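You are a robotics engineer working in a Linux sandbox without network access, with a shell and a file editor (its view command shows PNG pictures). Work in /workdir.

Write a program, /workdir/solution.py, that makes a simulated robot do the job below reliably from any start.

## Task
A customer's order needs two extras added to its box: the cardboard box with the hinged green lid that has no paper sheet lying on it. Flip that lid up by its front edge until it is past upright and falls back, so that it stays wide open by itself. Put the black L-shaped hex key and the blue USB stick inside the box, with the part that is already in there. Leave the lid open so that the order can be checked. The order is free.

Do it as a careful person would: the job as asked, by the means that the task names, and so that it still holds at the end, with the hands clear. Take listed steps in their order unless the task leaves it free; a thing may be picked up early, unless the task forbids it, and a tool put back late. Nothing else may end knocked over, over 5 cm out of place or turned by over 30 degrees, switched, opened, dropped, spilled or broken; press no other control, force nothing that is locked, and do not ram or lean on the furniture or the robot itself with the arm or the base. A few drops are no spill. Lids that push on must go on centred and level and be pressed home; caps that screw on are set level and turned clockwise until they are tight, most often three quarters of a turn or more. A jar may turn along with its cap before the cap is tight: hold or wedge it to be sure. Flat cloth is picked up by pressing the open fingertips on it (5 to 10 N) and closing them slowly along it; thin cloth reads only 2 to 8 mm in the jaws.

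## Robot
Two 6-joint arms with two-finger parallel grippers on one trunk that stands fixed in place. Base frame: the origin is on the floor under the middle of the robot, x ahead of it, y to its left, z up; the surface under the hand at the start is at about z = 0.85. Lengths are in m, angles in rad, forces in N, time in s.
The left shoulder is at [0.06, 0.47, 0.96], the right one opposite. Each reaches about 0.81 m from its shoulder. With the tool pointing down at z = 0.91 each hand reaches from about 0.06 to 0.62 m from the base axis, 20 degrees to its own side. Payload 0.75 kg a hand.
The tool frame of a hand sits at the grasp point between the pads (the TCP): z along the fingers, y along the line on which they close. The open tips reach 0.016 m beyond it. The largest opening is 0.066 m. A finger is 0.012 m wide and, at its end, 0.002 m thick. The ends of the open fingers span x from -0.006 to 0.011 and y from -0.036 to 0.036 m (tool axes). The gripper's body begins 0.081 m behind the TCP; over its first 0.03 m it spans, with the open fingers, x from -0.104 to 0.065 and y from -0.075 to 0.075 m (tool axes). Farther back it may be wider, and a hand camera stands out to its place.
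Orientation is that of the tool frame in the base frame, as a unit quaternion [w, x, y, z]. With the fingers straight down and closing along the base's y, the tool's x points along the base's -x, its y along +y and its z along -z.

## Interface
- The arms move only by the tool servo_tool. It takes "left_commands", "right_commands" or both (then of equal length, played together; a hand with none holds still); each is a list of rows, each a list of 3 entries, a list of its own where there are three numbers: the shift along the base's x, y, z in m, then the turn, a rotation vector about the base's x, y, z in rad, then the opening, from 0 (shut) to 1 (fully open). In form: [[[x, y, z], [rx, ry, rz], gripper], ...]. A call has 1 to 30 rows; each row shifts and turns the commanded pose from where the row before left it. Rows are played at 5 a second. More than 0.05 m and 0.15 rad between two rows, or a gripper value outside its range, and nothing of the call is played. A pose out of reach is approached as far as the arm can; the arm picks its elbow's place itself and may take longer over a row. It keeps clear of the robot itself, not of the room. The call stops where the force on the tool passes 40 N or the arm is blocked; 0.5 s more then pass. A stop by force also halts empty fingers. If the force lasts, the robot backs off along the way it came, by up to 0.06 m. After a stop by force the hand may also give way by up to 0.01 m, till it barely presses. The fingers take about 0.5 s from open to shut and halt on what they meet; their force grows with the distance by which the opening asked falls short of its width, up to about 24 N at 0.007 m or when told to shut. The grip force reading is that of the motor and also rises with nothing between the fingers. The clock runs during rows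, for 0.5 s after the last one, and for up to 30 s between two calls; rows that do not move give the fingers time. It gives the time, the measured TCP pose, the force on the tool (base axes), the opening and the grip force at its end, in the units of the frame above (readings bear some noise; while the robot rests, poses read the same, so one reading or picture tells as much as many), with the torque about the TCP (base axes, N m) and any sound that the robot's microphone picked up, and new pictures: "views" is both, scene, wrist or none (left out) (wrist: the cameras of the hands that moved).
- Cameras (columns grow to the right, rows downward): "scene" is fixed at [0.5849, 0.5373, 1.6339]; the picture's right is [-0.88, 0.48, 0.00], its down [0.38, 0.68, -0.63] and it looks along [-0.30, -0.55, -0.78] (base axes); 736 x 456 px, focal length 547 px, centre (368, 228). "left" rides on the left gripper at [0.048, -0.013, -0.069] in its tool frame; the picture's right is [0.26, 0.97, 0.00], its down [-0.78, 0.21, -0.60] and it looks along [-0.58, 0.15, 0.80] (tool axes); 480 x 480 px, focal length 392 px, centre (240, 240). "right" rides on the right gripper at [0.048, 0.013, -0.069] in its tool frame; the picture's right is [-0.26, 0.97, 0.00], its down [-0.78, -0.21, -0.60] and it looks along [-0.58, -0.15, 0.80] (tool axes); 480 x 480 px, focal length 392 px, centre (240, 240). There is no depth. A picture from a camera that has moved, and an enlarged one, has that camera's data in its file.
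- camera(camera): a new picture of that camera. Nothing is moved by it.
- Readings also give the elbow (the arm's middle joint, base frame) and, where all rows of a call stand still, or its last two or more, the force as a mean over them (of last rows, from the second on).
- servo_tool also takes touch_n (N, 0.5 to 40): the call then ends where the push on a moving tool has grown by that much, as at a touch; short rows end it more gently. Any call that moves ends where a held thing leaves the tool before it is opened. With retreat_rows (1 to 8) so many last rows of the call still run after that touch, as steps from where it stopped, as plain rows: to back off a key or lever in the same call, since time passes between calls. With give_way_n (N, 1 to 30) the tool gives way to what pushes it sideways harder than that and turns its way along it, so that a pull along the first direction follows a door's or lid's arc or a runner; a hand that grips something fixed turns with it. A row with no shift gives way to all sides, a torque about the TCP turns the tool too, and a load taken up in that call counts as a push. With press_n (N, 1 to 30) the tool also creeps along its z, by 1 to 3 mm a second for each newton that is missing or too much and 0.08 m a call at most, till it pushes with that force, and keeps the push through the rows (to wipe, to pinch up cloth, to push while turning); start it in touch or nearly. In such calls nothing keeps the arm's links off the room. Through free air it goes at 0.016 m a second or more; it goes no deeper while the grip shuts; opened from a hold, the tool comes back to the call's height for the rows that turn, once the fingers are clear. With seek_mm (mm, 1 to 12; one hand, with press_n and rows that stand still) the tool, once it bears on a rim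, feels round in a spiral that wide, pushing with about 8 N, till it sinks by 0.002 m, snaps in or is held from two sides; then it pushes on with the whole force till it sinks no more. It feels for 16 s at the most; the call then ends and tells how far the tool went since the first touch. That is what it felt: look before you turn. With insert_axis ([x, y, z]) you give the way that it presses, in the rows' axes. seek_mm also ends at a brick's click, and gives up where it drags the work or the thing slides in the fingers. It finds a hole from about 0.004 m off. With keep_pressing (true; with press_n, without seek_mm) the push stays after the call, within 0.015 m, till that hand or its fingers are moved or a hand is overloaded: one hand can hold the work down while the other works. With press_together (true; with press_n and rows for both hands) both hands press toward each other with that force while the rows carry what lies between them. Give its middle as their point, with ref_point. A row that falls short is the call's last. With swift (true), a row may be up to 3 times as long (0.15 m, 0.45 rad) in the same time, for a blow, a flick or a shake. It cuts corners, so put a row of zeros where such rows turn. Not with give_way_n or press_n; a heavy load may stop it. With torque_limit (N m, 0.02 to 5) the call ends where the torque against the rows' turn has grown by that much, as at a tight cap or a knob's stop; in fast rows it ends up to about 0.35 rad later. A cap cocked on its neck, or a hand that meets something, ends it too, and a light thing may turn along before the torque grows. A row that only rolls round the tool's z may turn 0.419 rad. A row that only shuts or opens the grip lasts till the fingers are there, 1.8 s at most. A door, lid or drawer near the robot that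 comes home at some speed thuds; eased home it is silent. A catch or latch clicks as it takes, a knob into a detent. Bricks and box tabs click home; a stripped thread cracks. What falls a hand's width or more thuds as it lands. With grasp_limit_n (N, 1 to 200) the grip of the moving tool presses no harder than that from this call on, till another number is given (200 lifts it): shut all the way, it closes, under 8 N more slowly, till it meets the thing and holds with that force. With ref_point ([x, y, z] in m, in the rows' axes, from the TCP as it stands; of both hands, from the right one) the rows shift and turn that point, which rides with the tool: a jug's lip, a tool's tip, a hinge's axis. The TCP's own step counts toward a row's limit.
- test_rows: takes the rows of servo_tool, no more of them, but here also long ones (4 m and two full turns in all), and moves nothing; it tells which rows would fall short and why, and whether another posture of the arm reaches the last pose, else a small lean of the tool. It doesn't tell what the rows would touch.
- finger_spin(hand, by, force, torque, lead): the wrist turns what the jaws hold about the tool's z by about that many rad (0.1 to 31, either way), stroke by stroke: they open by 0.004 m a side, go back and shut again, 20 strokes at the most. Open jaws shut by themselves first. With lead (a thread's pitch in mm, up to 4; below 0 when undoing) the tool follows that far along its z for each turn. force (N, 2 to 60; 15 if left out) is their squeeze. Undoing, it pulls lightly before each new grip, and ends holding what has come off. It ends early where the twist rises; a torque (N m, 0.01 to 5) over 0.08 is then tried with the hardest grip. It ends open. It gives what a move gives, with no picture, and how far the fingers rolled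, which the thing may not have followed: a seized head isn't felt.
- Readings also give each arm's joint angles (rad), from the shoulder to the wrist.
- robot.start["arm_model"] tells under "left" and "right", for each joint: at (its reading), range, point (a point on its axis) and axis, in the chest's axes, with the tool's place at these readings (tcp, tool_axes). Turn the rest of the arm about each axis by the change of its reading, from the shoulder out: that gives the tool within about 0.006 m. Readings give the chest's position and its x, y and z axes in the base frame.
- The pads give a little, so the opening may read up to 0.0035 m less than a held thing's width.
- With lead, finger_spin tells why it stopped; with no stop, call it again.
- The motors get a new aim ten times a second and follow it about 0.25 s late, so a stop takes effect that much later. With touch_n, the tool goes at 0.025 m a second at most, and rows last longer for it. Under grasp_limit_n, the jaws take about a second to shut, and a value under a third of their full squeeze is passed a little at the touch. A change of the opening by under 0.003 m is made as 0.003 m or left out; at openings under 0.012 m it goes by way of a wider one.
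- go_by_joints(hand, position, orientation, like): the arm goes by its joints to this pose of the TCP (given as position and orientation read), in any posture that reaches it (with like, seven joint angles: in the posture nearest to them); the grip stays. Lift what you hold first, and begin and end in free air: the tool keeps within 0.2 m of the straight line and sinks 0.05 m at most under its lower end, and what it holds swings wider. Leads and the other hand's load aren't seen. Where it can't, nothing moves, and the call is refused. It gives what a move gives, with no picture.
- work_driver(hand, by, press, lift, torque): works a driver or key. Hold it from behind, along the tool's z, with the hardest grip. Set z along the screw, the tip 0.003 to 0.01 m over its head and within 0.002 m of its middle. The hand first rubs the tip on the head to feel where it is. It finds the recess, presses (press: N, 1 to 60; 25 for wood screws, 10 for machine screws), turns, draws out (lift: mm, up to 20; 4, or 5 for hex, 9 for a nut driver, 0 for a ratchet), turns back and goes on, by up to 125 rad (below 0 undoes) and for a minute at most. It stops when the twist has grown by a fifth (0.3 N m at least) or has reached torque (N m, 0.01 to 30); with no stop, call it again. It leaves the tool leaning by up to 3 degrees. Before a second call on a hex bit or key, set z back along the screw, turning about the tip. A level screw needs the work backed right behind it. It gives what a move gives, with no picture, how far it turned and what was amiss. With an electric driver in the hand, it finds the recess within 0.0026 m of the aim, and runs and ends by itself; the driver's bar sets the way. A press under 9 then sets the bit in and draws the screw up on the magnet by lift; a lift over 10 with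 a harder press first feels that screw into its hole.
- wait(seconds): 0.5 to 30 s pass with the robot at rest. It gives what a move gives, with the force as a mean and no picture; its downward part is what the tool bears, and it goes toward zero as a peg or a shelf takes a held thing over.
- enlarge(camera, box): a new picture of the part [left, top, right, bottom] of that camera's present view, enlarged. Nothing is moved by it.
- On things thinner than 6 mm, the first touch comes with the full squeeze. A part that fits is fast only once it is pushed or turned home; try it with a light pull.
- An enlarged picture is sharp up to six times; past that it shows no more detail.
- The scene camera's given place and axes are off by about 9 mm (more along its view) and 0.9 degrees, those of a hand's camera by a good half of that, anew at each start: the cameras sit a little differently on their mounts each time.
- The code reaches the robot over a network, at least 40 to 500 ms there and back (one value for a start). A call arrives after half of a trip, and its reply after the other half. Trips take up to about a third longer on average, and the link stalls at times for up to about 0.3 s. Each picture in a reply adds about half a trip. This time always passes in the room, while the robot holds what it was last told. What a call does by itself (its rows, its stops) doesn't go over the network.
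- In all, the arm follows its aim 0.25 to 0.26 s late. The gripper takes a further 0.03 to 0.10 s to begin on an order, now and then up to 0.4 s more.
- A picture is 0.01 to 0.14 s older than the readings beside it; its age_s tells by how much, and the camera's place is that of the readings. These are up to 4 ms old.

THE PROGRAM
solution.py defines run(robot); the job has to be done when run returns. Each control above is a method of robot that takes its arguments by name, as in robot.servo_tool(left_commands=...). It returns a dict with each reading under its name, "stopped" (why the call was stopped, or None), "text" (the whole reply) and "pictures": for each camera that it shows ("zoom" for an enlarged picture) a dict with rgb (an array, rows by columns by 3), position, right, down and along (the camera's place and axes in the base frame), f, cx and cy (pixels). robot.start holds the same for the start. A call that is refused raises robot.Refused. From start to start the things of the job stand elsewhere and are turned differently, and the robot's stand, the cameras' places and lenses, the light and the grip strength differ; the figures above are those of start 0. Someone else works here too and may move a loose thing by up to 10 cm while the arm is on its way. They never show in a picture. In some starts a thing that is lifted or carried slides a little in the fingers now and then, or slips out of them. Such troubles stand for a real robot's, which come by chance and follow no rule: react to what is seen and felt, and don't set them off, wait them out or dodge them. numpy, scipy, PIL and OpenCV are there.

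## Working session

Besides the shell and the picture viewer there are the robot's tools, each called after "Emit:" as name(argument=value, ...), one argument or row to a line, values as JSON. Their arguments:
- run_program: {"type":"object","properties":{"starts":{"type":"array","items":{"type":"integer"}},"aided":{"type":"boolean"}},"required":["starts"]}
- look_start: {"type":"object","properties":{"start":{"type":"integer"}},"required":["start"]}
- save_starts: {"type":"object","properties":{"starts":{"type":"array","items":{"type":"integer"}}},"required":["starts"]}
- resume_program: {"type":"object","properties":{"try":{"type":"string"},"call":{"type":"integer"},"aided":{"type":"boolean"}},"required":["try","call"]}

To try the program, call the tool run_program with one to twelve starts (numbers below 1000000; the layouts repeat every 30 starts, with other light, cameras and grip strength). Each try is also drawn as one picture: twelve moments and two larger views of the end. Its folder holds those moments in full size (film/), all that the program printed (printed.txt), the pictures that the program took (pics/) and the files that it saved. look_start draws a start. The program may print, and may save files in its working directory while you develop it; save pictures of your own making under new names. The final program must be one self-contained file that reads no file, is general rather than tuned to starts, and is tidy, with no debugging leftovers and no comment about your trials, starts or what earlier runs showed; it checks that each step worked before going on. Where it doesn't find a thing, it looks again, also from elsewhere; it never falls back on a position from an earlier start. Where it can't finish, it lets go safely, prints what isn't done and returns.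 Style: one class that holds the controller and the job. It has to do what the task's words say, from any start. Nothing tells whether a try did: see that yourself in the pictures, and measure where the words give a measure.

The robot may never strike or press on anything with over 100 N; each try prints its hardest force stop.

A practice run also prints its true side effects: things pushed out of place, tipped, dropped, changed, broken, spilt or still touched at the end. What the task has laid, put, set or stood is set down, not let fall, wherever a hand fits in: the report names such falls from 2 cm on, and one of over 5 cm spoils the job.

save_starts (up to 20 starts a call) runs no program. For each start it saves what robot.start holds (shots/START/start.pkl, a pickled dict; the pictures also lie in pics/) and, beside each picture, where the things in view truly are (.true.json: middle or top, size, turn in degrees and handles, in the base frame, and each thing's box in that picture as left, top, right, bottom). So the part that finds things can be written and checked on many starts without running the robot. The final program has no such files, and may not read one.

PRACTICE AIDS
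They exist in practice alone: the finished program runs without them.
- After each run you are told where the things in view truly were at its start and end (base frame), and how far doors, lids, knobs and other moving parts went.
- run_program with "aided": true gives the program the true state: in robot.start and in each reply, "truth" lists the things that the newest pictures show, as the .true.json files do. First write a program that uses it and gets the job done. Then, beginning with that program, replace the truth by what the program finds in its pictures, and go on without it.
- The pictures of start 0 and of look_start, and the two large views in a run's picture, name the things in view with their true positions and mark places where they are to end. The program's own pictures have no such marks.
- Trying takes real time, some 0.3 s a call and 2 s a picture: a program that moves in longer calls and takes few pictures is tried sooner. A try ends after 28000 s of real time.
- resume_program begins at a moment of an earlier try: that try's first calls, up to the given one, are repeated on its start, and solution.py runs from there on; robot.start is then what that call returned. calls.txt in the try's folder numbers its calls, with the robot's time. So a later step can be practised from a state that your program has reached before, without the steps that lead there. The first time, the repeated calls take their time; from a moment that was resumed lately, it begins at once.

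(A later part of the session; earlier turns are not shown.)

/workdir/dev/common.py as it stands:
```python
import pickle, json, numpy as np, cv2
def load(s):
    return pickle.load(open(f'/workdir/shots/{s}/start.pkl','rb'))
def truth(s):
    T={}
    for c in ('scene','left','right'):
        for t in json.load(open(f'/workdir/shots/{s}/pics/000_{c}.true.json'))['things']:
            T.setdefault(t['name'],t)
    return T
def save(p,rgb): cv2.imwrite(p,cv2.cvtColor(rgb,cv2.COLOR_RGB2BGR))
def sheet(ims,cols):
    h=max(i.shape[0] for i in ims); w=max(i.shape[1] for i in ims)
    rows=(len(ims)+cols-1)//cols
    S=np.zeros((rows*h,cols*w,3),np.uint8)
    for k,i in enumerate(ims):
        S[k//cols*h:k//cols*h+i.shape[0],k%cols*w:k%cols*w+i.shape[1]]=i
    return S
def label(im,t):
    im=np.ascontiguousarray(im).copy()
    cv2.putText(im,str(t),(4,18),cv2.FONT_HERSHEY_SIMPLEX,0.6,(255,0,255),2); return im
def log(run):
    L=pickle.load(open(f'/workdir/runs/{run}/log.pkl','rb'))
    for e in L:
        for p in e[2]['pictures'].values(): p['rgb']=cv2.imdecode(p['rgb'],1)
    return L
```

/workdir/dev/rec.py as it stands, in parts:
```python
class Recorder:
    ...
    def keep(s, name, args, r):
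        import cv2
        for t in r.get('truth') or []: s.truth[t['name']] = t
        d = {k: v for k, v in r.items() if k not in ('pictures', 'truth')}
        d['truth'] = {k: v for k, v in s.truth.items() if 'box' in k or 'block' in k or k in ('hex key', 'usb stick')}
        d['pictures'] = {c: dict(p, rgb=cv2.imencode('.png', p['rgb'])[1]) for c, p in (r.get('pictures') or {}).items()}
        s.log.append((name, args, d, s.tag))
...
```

View /workdir/v/a.png

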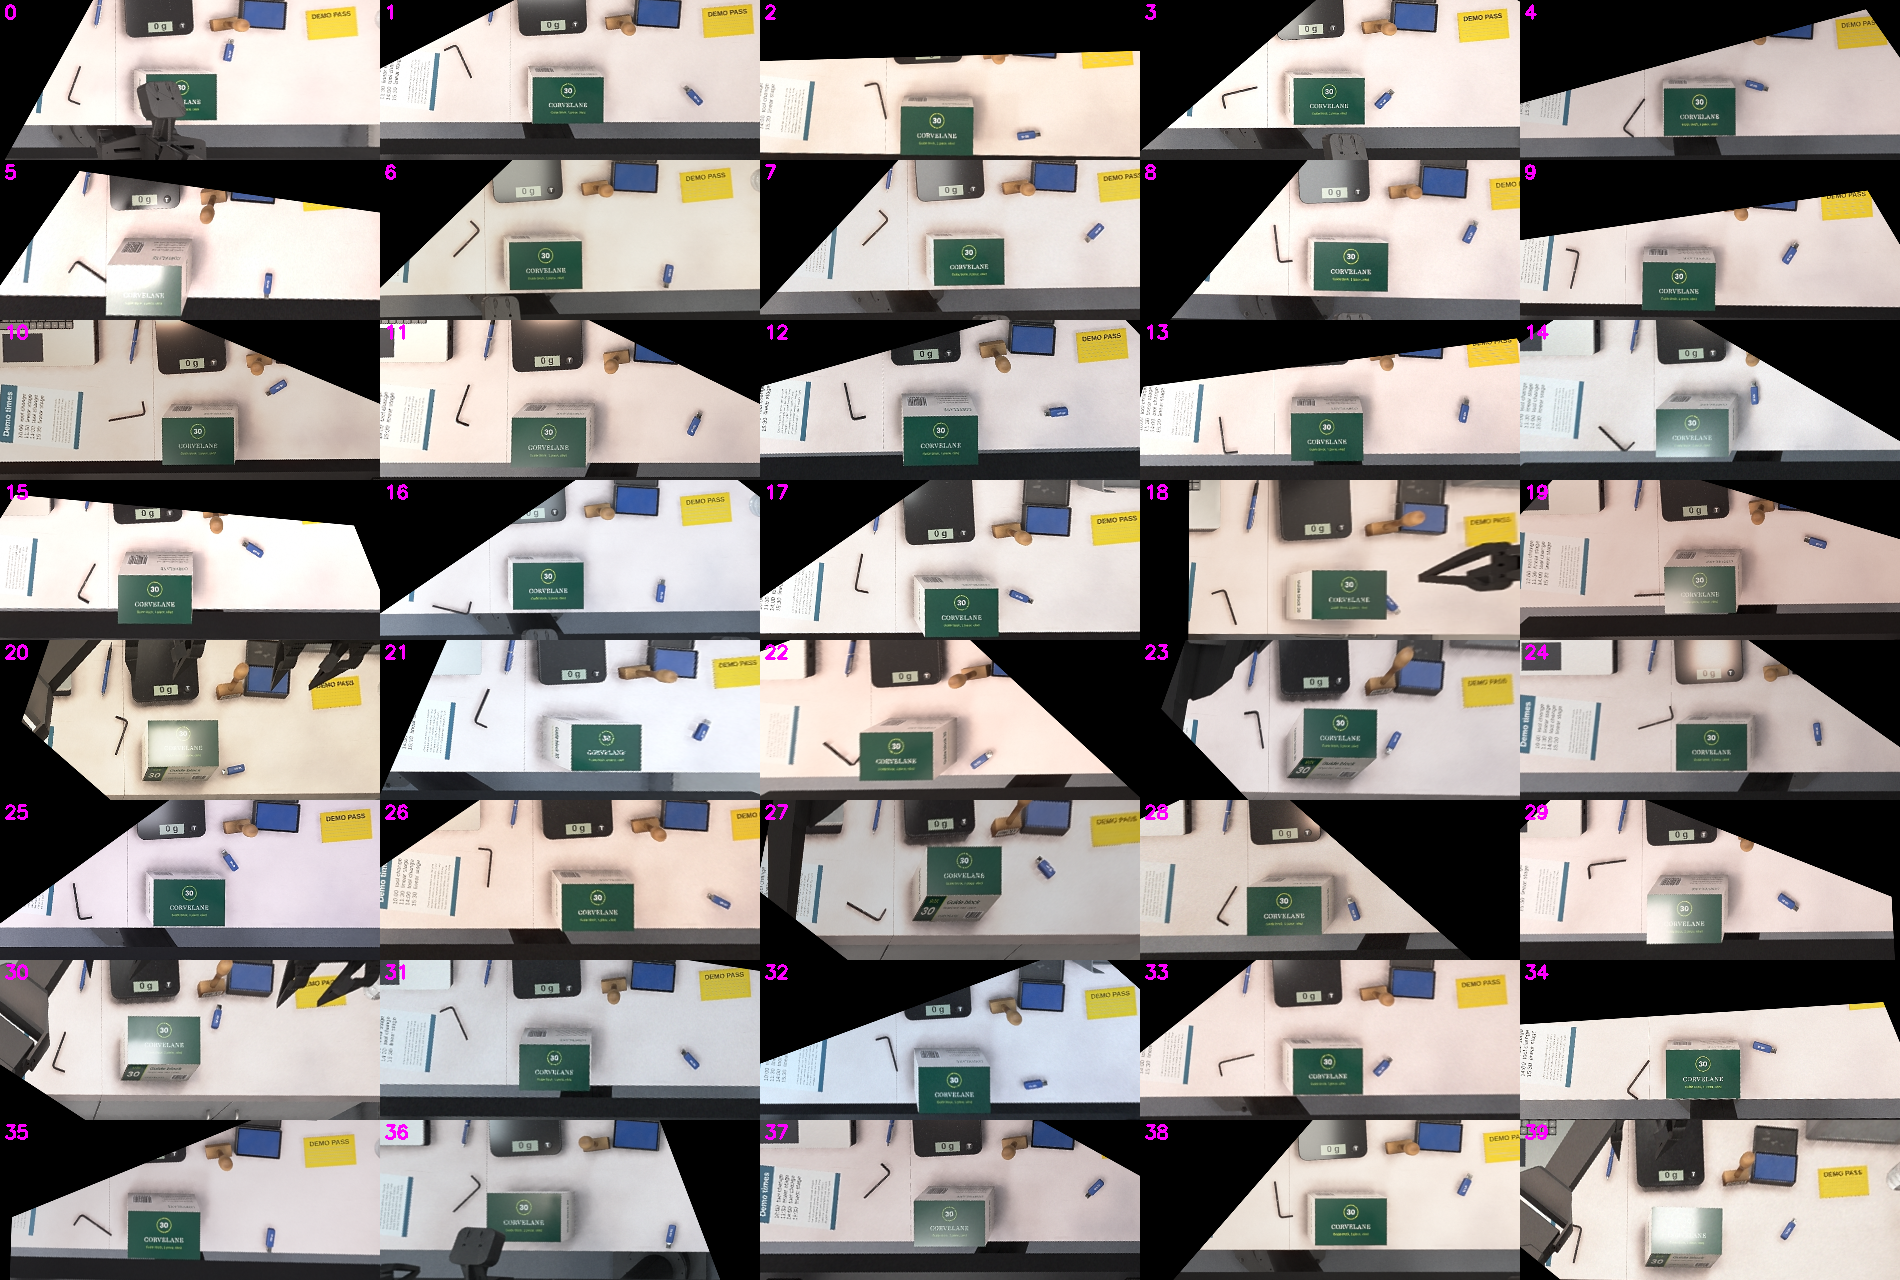

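View /workdir/v/b.png

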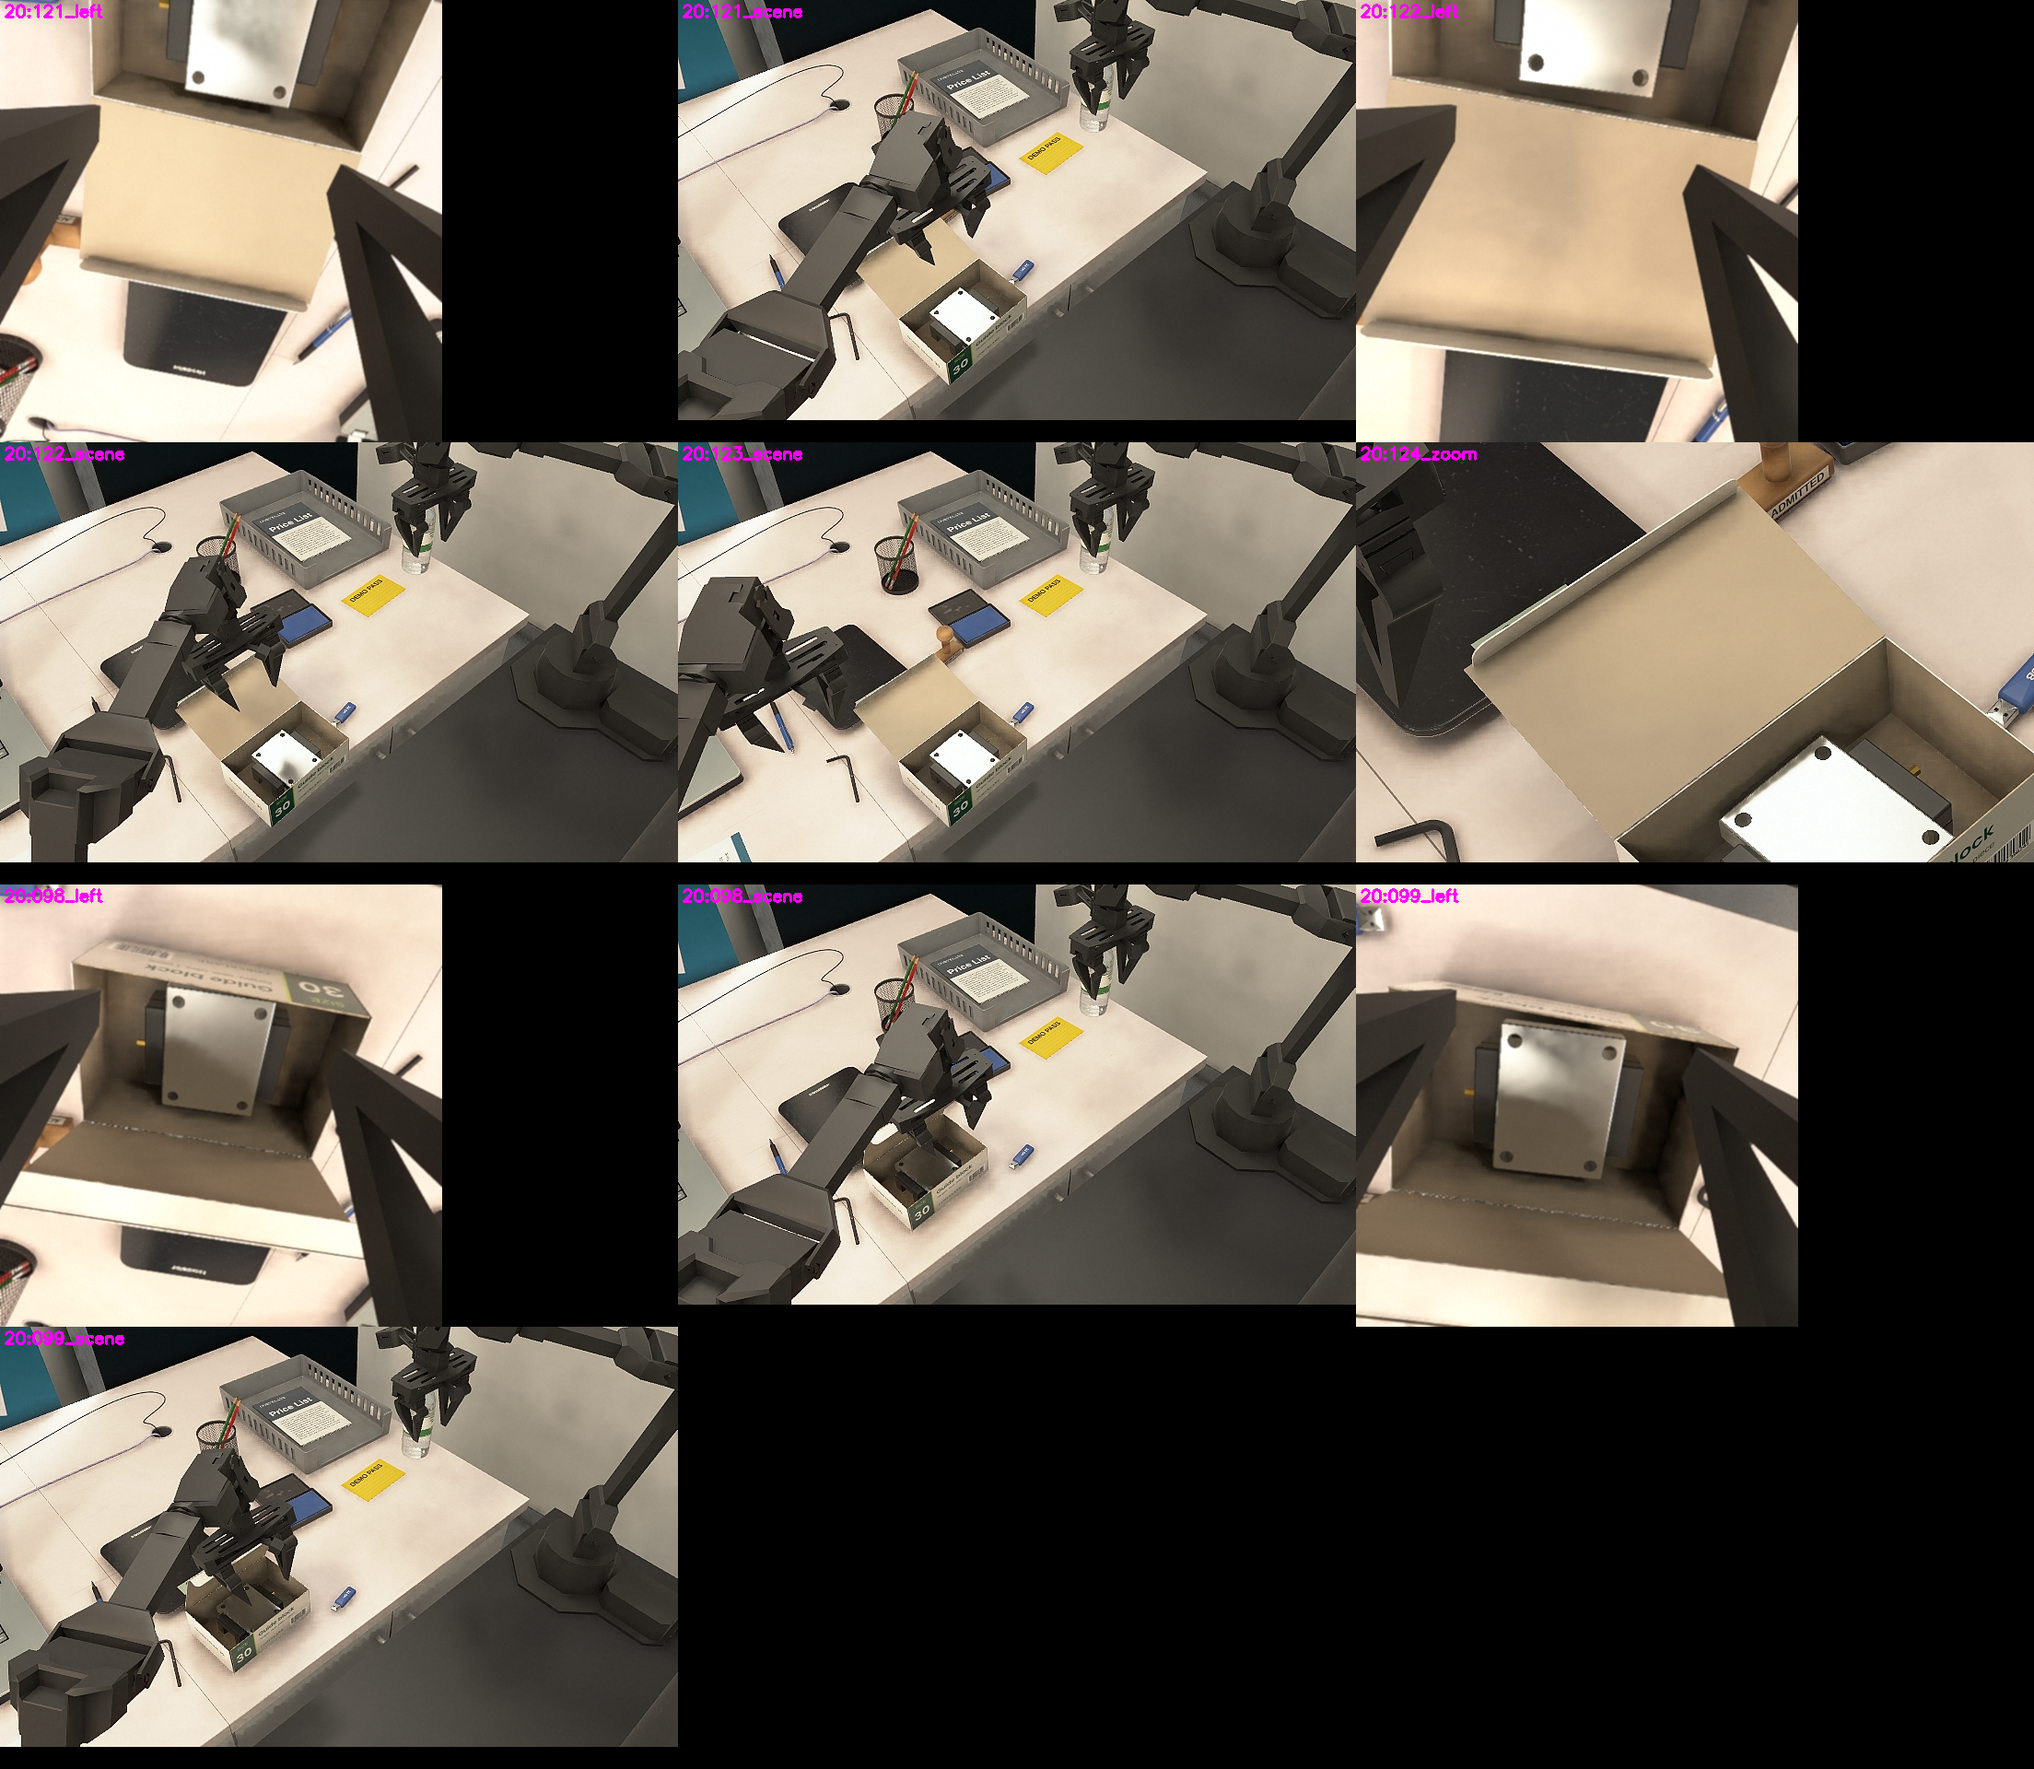

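```bash
cd /workdir/dev; cat > vis.py <<'E'
import numpy as np, cv2
from types import SimpleNamespace
from scipy.optimize import least_squares
from scipy.spatial.transform import Rotation
def turn(v): return Rotation.from_rotvec(v).as_matrix()
DARK,GREEN,BLUE=0,1,2
def channels(rgb):
    rgb=cv2.GaussianBlur(rgb.astype(np.float32),(0,0),0.7)
    light=rgb.sum(2)
    white=np.median(rgb[light>=np.percentile(light,75)],axis=0)
    r,g,b=np.moveaxis(rgb/np.maximum(white,1),2,0)
    dark=-0.5*np.log((r+g+b)/3+0.2)
    green=(g-r-2*np.maximum(b-g,0))/(g+r+0.2)
    blue=(b-g-np.abs(g-r)*0.3)/(b+g+0.2)
    return np.dstack([dark,np.maximum(green,0),1.5*np.maximum(blue,0)]).astype(np.float32)
def pixels(v,P,shift=0):
    d=(np.asarray(P)-v.eye-shift)@v.axes
    return v.centre+v.f*d[...,:2]/np.maximum(d[...,2:],1e-3)
def sample(im,U):
    U=U.astype(np.float32)
    return cv2.remap(im,U[...,0],U[...,1],cv2.INTER_LINEAR)
def find_edge(v,a,b,ch,reach):
    L=np.linalg.norm(b-a)
    if L<4: return None
    n=np.array([b[1]-a[1],a[0]-b[0]])/L
    P=a+np.linspace(.06,.94,int(np.clip(L/3,8,60)))[:,None]*(b-a)
    seen=sample(v.free,P[None])[0]>.99
    if seen.sum()<5: return None
    P=P[seen]; step=max(reach/14,.25); k=int(np.ceil(reach/step)); half=max(1.5,step)
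    U=P[:,None]+(np.arange(-k,k+1)*step)[:,None]*n
    rise=(sample(v.image,U+half*n)-sample(v.image,U-half*n))[...,list(ch)].max(-1)
    rise=np.tanh(rise/.15)*(sample(v.free,U)>.99)
    t=np.linalg.norm(P-P[0],axis=1); t/=t[-1]
    i,j=np.mgrid[:2*k+1,:2*k+1].reshape(2,-1)
    ok=np.abs(i-j)*step<=max(1,.2*np.linalg.norm(P[-1]-P[0])); i,j=i[ok],j[ok]
    s=rise[np.arange(len(P)),np.rint(i[:,None]+(j-i)[:,None]*t).astype(int)].mean(1)
    best=np.argmax(s*(1-.15*((i-k)**2+(j-k)**2)/k**2))
    return np.array([U[0,i[best]],U[-1,j[best]]]),max(s[best],0),seen.mean()*L
def align(v,lines,chs,x0,sigma,reaches,x=None):
    x0=np.array(x0,float); sigma=np.array(sigma); z=np.zeros(len(x0)) if x is None else (x-x0)/sigma
    for reach in reaches:
        F=[(k,e) for k,((a,b),c) in enumerate(zip(lines(x0+z*sigma),chs)) if (e:=find_edge(v,a,b,c,reach))]
        if not F: return x0,0,[]
        idx=[k for k,_ in F]; U=np.array([e[0] for _,e in F]); s=np.array([e[1] for _,e in F]); L=np.array([e[2] for _,e in F])
        w=np.sqrt(np.minimum(s/.4,1)**2*np.minimum(L/60,2))
        def res(z):
            E=lines(x0+z*sigma)[idx]; d=E[:,1]-E[:,0]; o=U-E[:,:1]
            miss=(o[...,0]*d[:,1:]-o[...,1]*d[:,:1])/np.linalg.norm(d,axis=1)[:,None]
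            c=max(reach/3,1.5)
            return np.r_[(w[:,None]*np.sign(miss)*c*np.sqrt(np.log1p((miss/c)**2))).ravel()/max(1,reach/8),z]
        z=least_squares(res,z,max_nfev=30).x
    return x0+z*sigma,s,(idx,U,res(z))
def mkview(p,r=None,h=None):
    v=SimpleNamespace(image=channels(p['rgb']),rgb=p['rgb'],eye=np.array(p['position'],float),axes=np.array([p['right'],p['down'],p['along']]).T,f=p['f'],centre=np.array([p['cx'],p['cy']])-.5)
    v.free=np.zeros(p['rgb'].shape[:2],np.float32); v.free[2:-2,2:-2]=1
    if h:
        w,x,y,z=r[h+'_orientation']; v.tcp=np.array(r[h+'_position']); v.tool=Rotation.from_quat([x,y,z,w]).as_matrix(); v.gap=r[h+'_finger_gap']
    return v
def draw(v,E,U=None):
    im=v.rgb.copy()
    for a,b in E: cv2.line(im,tuple(np.int32(a*4)),tuple(np.int32(b*4)),(255,0,0),1,cv2.LINE_AA,2)
    if U is not None:
        for u in np.reshape(U,(-1,2)): cv2.circle(im,tuple(np.int32(u)),2,(0,255,0),-1)
    return im
E
cat > fing2.py <<'E'
from common import *; from vis import *
np.set_printoptions(precision=4,suppress=True,linewidth=200)
def segs(m,gap):
    xa,xb,z,cx,cy,dx,dy,t=m; S=[]
    for s in(-1,1):
        y=gap/2
        A=np.array([xa,s*y,z]);B=np.array([xb,s*y,z]);C=B+[cx,s*cy,-0.035];A2=A+[0,s*t,0];D=A2+[dx,s*dy,-0.025]
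        S+=[(B,A),(C,B),(A2,D)] if s>0 else [(A,B),(B,C),(D,A2)]
    return np.array(S)[:,::-1]
m=np.array([.0083,-.002,.017,-.0059,0,.0064,.0069,.0007])
V=[]
for s in range(40):
    d=load(s)
    for h in('left','right'): V.append((s,h,mkview(d['pictures'][h],d,h)))
for run in('011_start5','011_start7','011_start20'):
    for n,a,r,t in log(run):
        if t in('near','half','above'):
            for h,p in r['pictures'].items(): V.append((run+t,h,mkview(p,r,h)))
def L(v,m,x):
    d=(segs(m,v.gap)@v.tool.T+v.tcp-v.eye-v.tool@x[:3])@v.axes
    if len(x)>3: d=d@turn(x[3:])
    return v.centre+v.f*d[...,:2]/d[...,2:]
for it in range(2):
    data=[]
    for s,h,v in V:
        x,q,o=align(v,lambda x:L(v,m,x),[(DARK,)]*6,np.zeros(6),[.004]*3+[.006]*3,(45,20,8,3))
        if len(q)==6 and min(q)>.35: data.append((s,h,v,x,o[1]))
    print(len(data))
    def one(m,x,v,U):
        E=L(v,m,x); d=E[:,1]-E[:,0]; o=U-E[:,:1]
        return np.r_[((o[...,0]*d[:,1:]-o[...,1]*d[:,:1])/np.linalg.norm(d,axis=1)[:,None]).ravel(),x/np.array([.003]*3+[.005]*3)*.5]
    from scipy.sparse import lil_matrix
    f=lambda w:np.concatenate([one(w[:8],w[8+6*i:14+6*i],d[2],d[4]) for i,d in enumerate(data)])
    w=np.r_[m,np.concatenate([d[3] for d in data])]; sp=lil_matrix((18*len(data),len(w))); sp[:,:8]=1
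    for i in range(len(data)): sp[18*i:18*i+18,8+6*i:14+6*i]=1
    sol=least_squares(f,w,jac_sparsity=sp,loss='soft_l1',f_scale=.7,x_scale=.001,max_nfev=40); m=sol.x[:8]; X=sol.x[8:].reshape(-1,6)
    print(m,np.median(abs(sol.fun.reshape(-1,18)),0))
    for h in('left','right'):
        k=[d[1]==h for d in data]; print(h,X[k].mean(0),X[k].std(0))
for d,x in list(zip(data,X))[-18:]: print(d[0],d[1],round(d[2].gap,4),x*1e3)
save('/workdir/v/a.png',sheet([draw(d[2],L(d[2],m,x),d[4]) for d,x in list(zip(data,X))[-6:]],3))
E
time python fing2.py
```

```text
46
[ 0.01   -0.0001  0.0147 -0.0083  0.0012  0.0059  0.0084  0.0011] [0.2026 0.1098 0.2827 0.1566 0.11   0.0908 0.0964 0.1172 0.1895 0.1553 0.0769 0.09   0.4053 0.2994 0.6464 0.2238 0.2832 0.4436]
left [ 0.0002  0.0009  0.0005  0.0018 -0.002  -0.0037] [0.0031 0.0024 0.0048 0.0037 0.0043 0.0044]
right [-0.      0.0006  0.     -0.001  -0.0005  0.0025] [0.0035 0.0022 0.0056 0.0024 0.0039 0.0063]
37
[ 0.0101  0.0001  0.0145 -0.01    0.0021  0.0056  0.0093  0.0012] [0.1614 0.1056 0.1249 0.1443 0.1163 0.1043 0.0787 0.0678 0.1191 0.1278 0.0597 0.065  0.4283 0.3133 0.6704 0.1959 0.1888 0.4654]
left [ 0.0001  0.0004  0.0008  0.0012 -0.0007 -0.0023] [0.003  0.0023 0.0045 0.0033 0.005  0.0042]
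right [ 0.0002  0.0007 -0.     -0.0014 -0.0017  0.0005] [0.0037 0.0021 0.006  0.0026 0.0033 0.0066]
34 left 0.066 [ 3.9502  2.6075  3.0977  3.6719 -0.2878 -8.463 ]
35 right 0.0659 [-2.3936  2.3114  0.0787 -3.9457  1.8877 -7.328 ]
39 right 0.066 [-4.8877 -0.4122 -4.0222 -0.7812 -2.8224 -7.9705]
011_start5above right 0.066 [ 3.3332  0.2029 -6.5111 -1.9471 -2.8858 -6.6604]
011_start5near right 0.066 [ 3.2556  0.527  -6.5398 -2.6722 -2.6271 -6.4837]
011_start5half right 0.033 [ 2.6889 -0.0749 -4.9183 -1.4048 -0.4203 -1.2212]
011_start5above left 0.066 [ 0.1298 -2.605  -0.3678 -1.509   1.6344 -0.8693]
011_start5near left 0.066 [ 0.1738 -2.3657 -1.034  -0.0028  0.5436 -0.7513]
011_start5half left 0.033 [-0.2315 -1.5999  0.4269  1.476  -2.2748 -4.7909]
011_start7above right 0.0661 [-3.3826  2.6076  9.3913 -0.8327 -0.8606  3.1023]
011_start7near right 0.0661 [-3.2791  1.9573  9.3362 -0.322  -0.3053  3.7551]
011_start7half right 0.0329 [-4.2035  1.8799  9.5176  2.039   2.5889  8.0907]
011_start7above left 0.0661 [ 6.4435 -2.2024 -2.8017  1.2331  0.9128 -2.0726]
011_start7near left 0.0661 [ 6.6223 -2.5559 -2.3     1.4755 -0.2949  1.1564]
011_start20half right 0.0329 [-0.366   0.5708 -0.7465  0.8937  1.1729  3.0505]
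011_start20above left 0.0659 [-0.0181  1.7074 -5.7502  0.1255  0.868   3.9901]
011_start20near left 0.0659 [-0.3661  1.2102 -5.8582 -0.972  -0.4452  4.734 ]
011_start20half left 0.0329 [-1.2401  1.2312 -4.9226  1.2015 -2.6499  1.1779]
real	0m19.061s
user	0m17.783s
sys	0m0.976s
```

View /workdir/v/a.png

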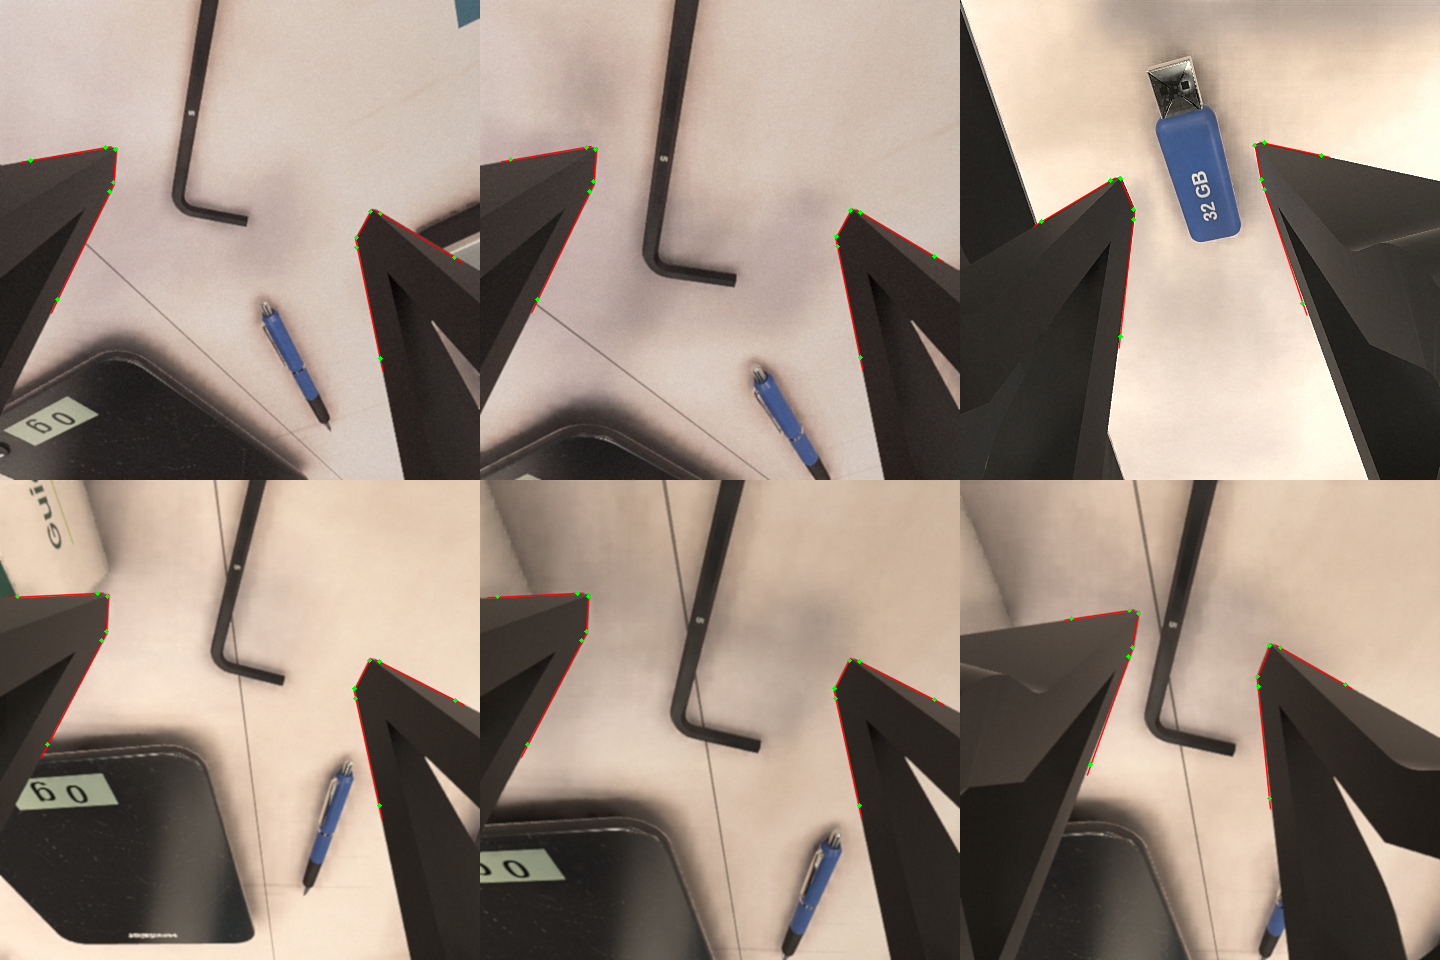

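```bash
cd /workdir/dev; sed -i 's/xa,xb,z,cx,cy,dx,dy,t=m/xa,xb,y0,cx,cy,dx,dy,t=m; z=.016/; s/y=gap\/2$/y=gap\/2+y0/; s/^m=np.array.*/m=np.array([.0095,-.0006,.0004,-.009,.0017,.0057,.0089,.0012])/; s/min(q)>.35/min(q)>.3 and np.abs(o[2][:12]).max()<1.5/; s/max_nfev=40/max_nfev=150/' fing2.py; python fing2.py | cut -c1-150; cat > a.py <<'E'
from common import *; from vis import *
ims=[]
for run in('011_start5','011_start7','011_start20'):
    for n,a,r,t in log(run):
        if t in('near',):
            for h,p in r['pictures'].items():
                v=mkview(p,r,h); o=r['truth']['hex key' if h=='left' else 'usb stick']; c=np.array(o['centre']); yaw=np.radians(o['yaw'])
                X,Y=np.meshgrid(np.arange(-.07,.07,.00033),np.arange(.04,-.04,-.00033))
                im=sample(v.rgb,pixels(v,c+np.dstack([X,Y,0*X])@turn([0,0,yaw]).T)); ims.append(im)
                print(run,h,o['size'],np.round(np.subtract(o.get('handles',[c])[0],c)@turn([0,0,yaw]),4))
save('/workdir/v/a.png',sheet(ims,3))
E
python a.py
```

```text
36
[ 0.0097 -0.0004  0.0003 -0.0102  0.0023  0.0054  0.0098  0.0012] [0.1209 0.0815 0.1188 0.1444 0.0878 0.094  0.0643 0.0501 0.0992 0.1464 0.0657 0.0632
left [ 0.0003  0.0005  0.0016  0.0008 -0.0005 -0.0022] [0.0032 0.0024 0.0048 0.003  0.0041 0.004 ]
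right [-0.      0.0003  0.0008 -0.0004 -0.      0.0003] [0.0036 0.0021 0.0061 0.0033 0.0028 0.0061]
38
[ 0.0098 -0.0003  0.0003 -0.0109  0.0027  0.0053  0.0102  0.0013] [0.0909 0.0789 0.1369 0.1181 0.0791 0.0588 0.0725 0.0483 0.0582 0.1152 0.0756 0.0621
left [ 0.0006  0.0006  0.0014  0.001  -0.0013 -0.0013] [0.0029 0.0025 0.0047 0.0021 0.0024 0.0036]
right [-0.0005 -0.0002  0.0018 -0.0006  0.0001 -0.0007] [0.0036 0.0025 0.0064 0.003  0.0027 0.0055]
35 right 0.0659 [-2.3129  2.5406  0.8042 -5.0398  2.4385 -7.0481]
36 left 0.0659 [2.6134 2.6588 5.0863 2.4459 0.4545 1.1709]
39 right 0.066 [-4.908  -0.2665 -3.3959 -1.0402 -2.173  -8.2529]
011_start5above right 0.066 [ 3.326   0.2507 -5.6475 -1.8016 -1.5728 -6.1126]
011_start5near right 0.066 [ 3.2877  0.5463 -5.9041 -2.341  -1.0939 -6.8347]
011_start5half right 0.033 [ 3.2821  0.3931 -5.5331 -1.5868 -1.5266 -2.9334]
011_start5above left 0.066 [ 0.094  -2.7072  0.2749 -0.5847  0.7501  0.1457]
011_start5near left 0.066 [ 0.2032 -2.5941 -0.2259 -1.0232  0.7796  0.2824]
011_start5half left 0.033 [ 0.2813 -1.9879  0.1602  0.702  -1.9681 -2.5994]
011_start7above right 0.0661 [-3.4265  2.8091 10.1822 -1.099  -0.3983  3.2271]
011_start7near right 0.0661 [-3.3038  2.1947 10.174  -1.2652 -0.2205  3.9711]
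011_start7half right 0.0329 [-3.8375  2.1762  9.3746  2.4283  3.1828  5.9263]
011_start7above left 0.0661 [ 6.5915 -2.3426 -2.0635  0.754   0.2454 -1.4665]
011_start7near left 0.0661 [ 6.7604 -2.8127 -1.5958  0.9017  0.2125  2.3927]
011_start20half right 0.0329 [ 0.2279  1.0582 -1.2445 -0.3055 -0.2258  1.097 ]
011_start20above left 0.0659 [ 0.0381  1.5515 -5.1286 -0.467   0.7565  4.8533]
011_start20near left 0.0659 [-0.379   1.0024 -5.1567 -1.3724 -0.1774  5.1303]
011_start20half left 0.0329 [-0.7552  0.7752 -5.4153  0.4867 -0.8465  2.7499]
011_start5 right [0.058, 0.018, 0.009] [0. 0. 0.]
011_start5 left [0.095, 0.036, 0.005] [-0.0094 -0.0148  0.    ]
011_start7 right [0.058, 0.018, 0.009] [0. 0. 0.]
011_start7 left [0.095, 0.036, 0.005] [-0.0089 -0.015   0.    ]
011_start20 right [0.058, 0.018, 0.009] [0. 0. 0.]
011_start20 left [0.095, 0.036, 0.005] [-0.0094 -0.0151  0.    ]
```

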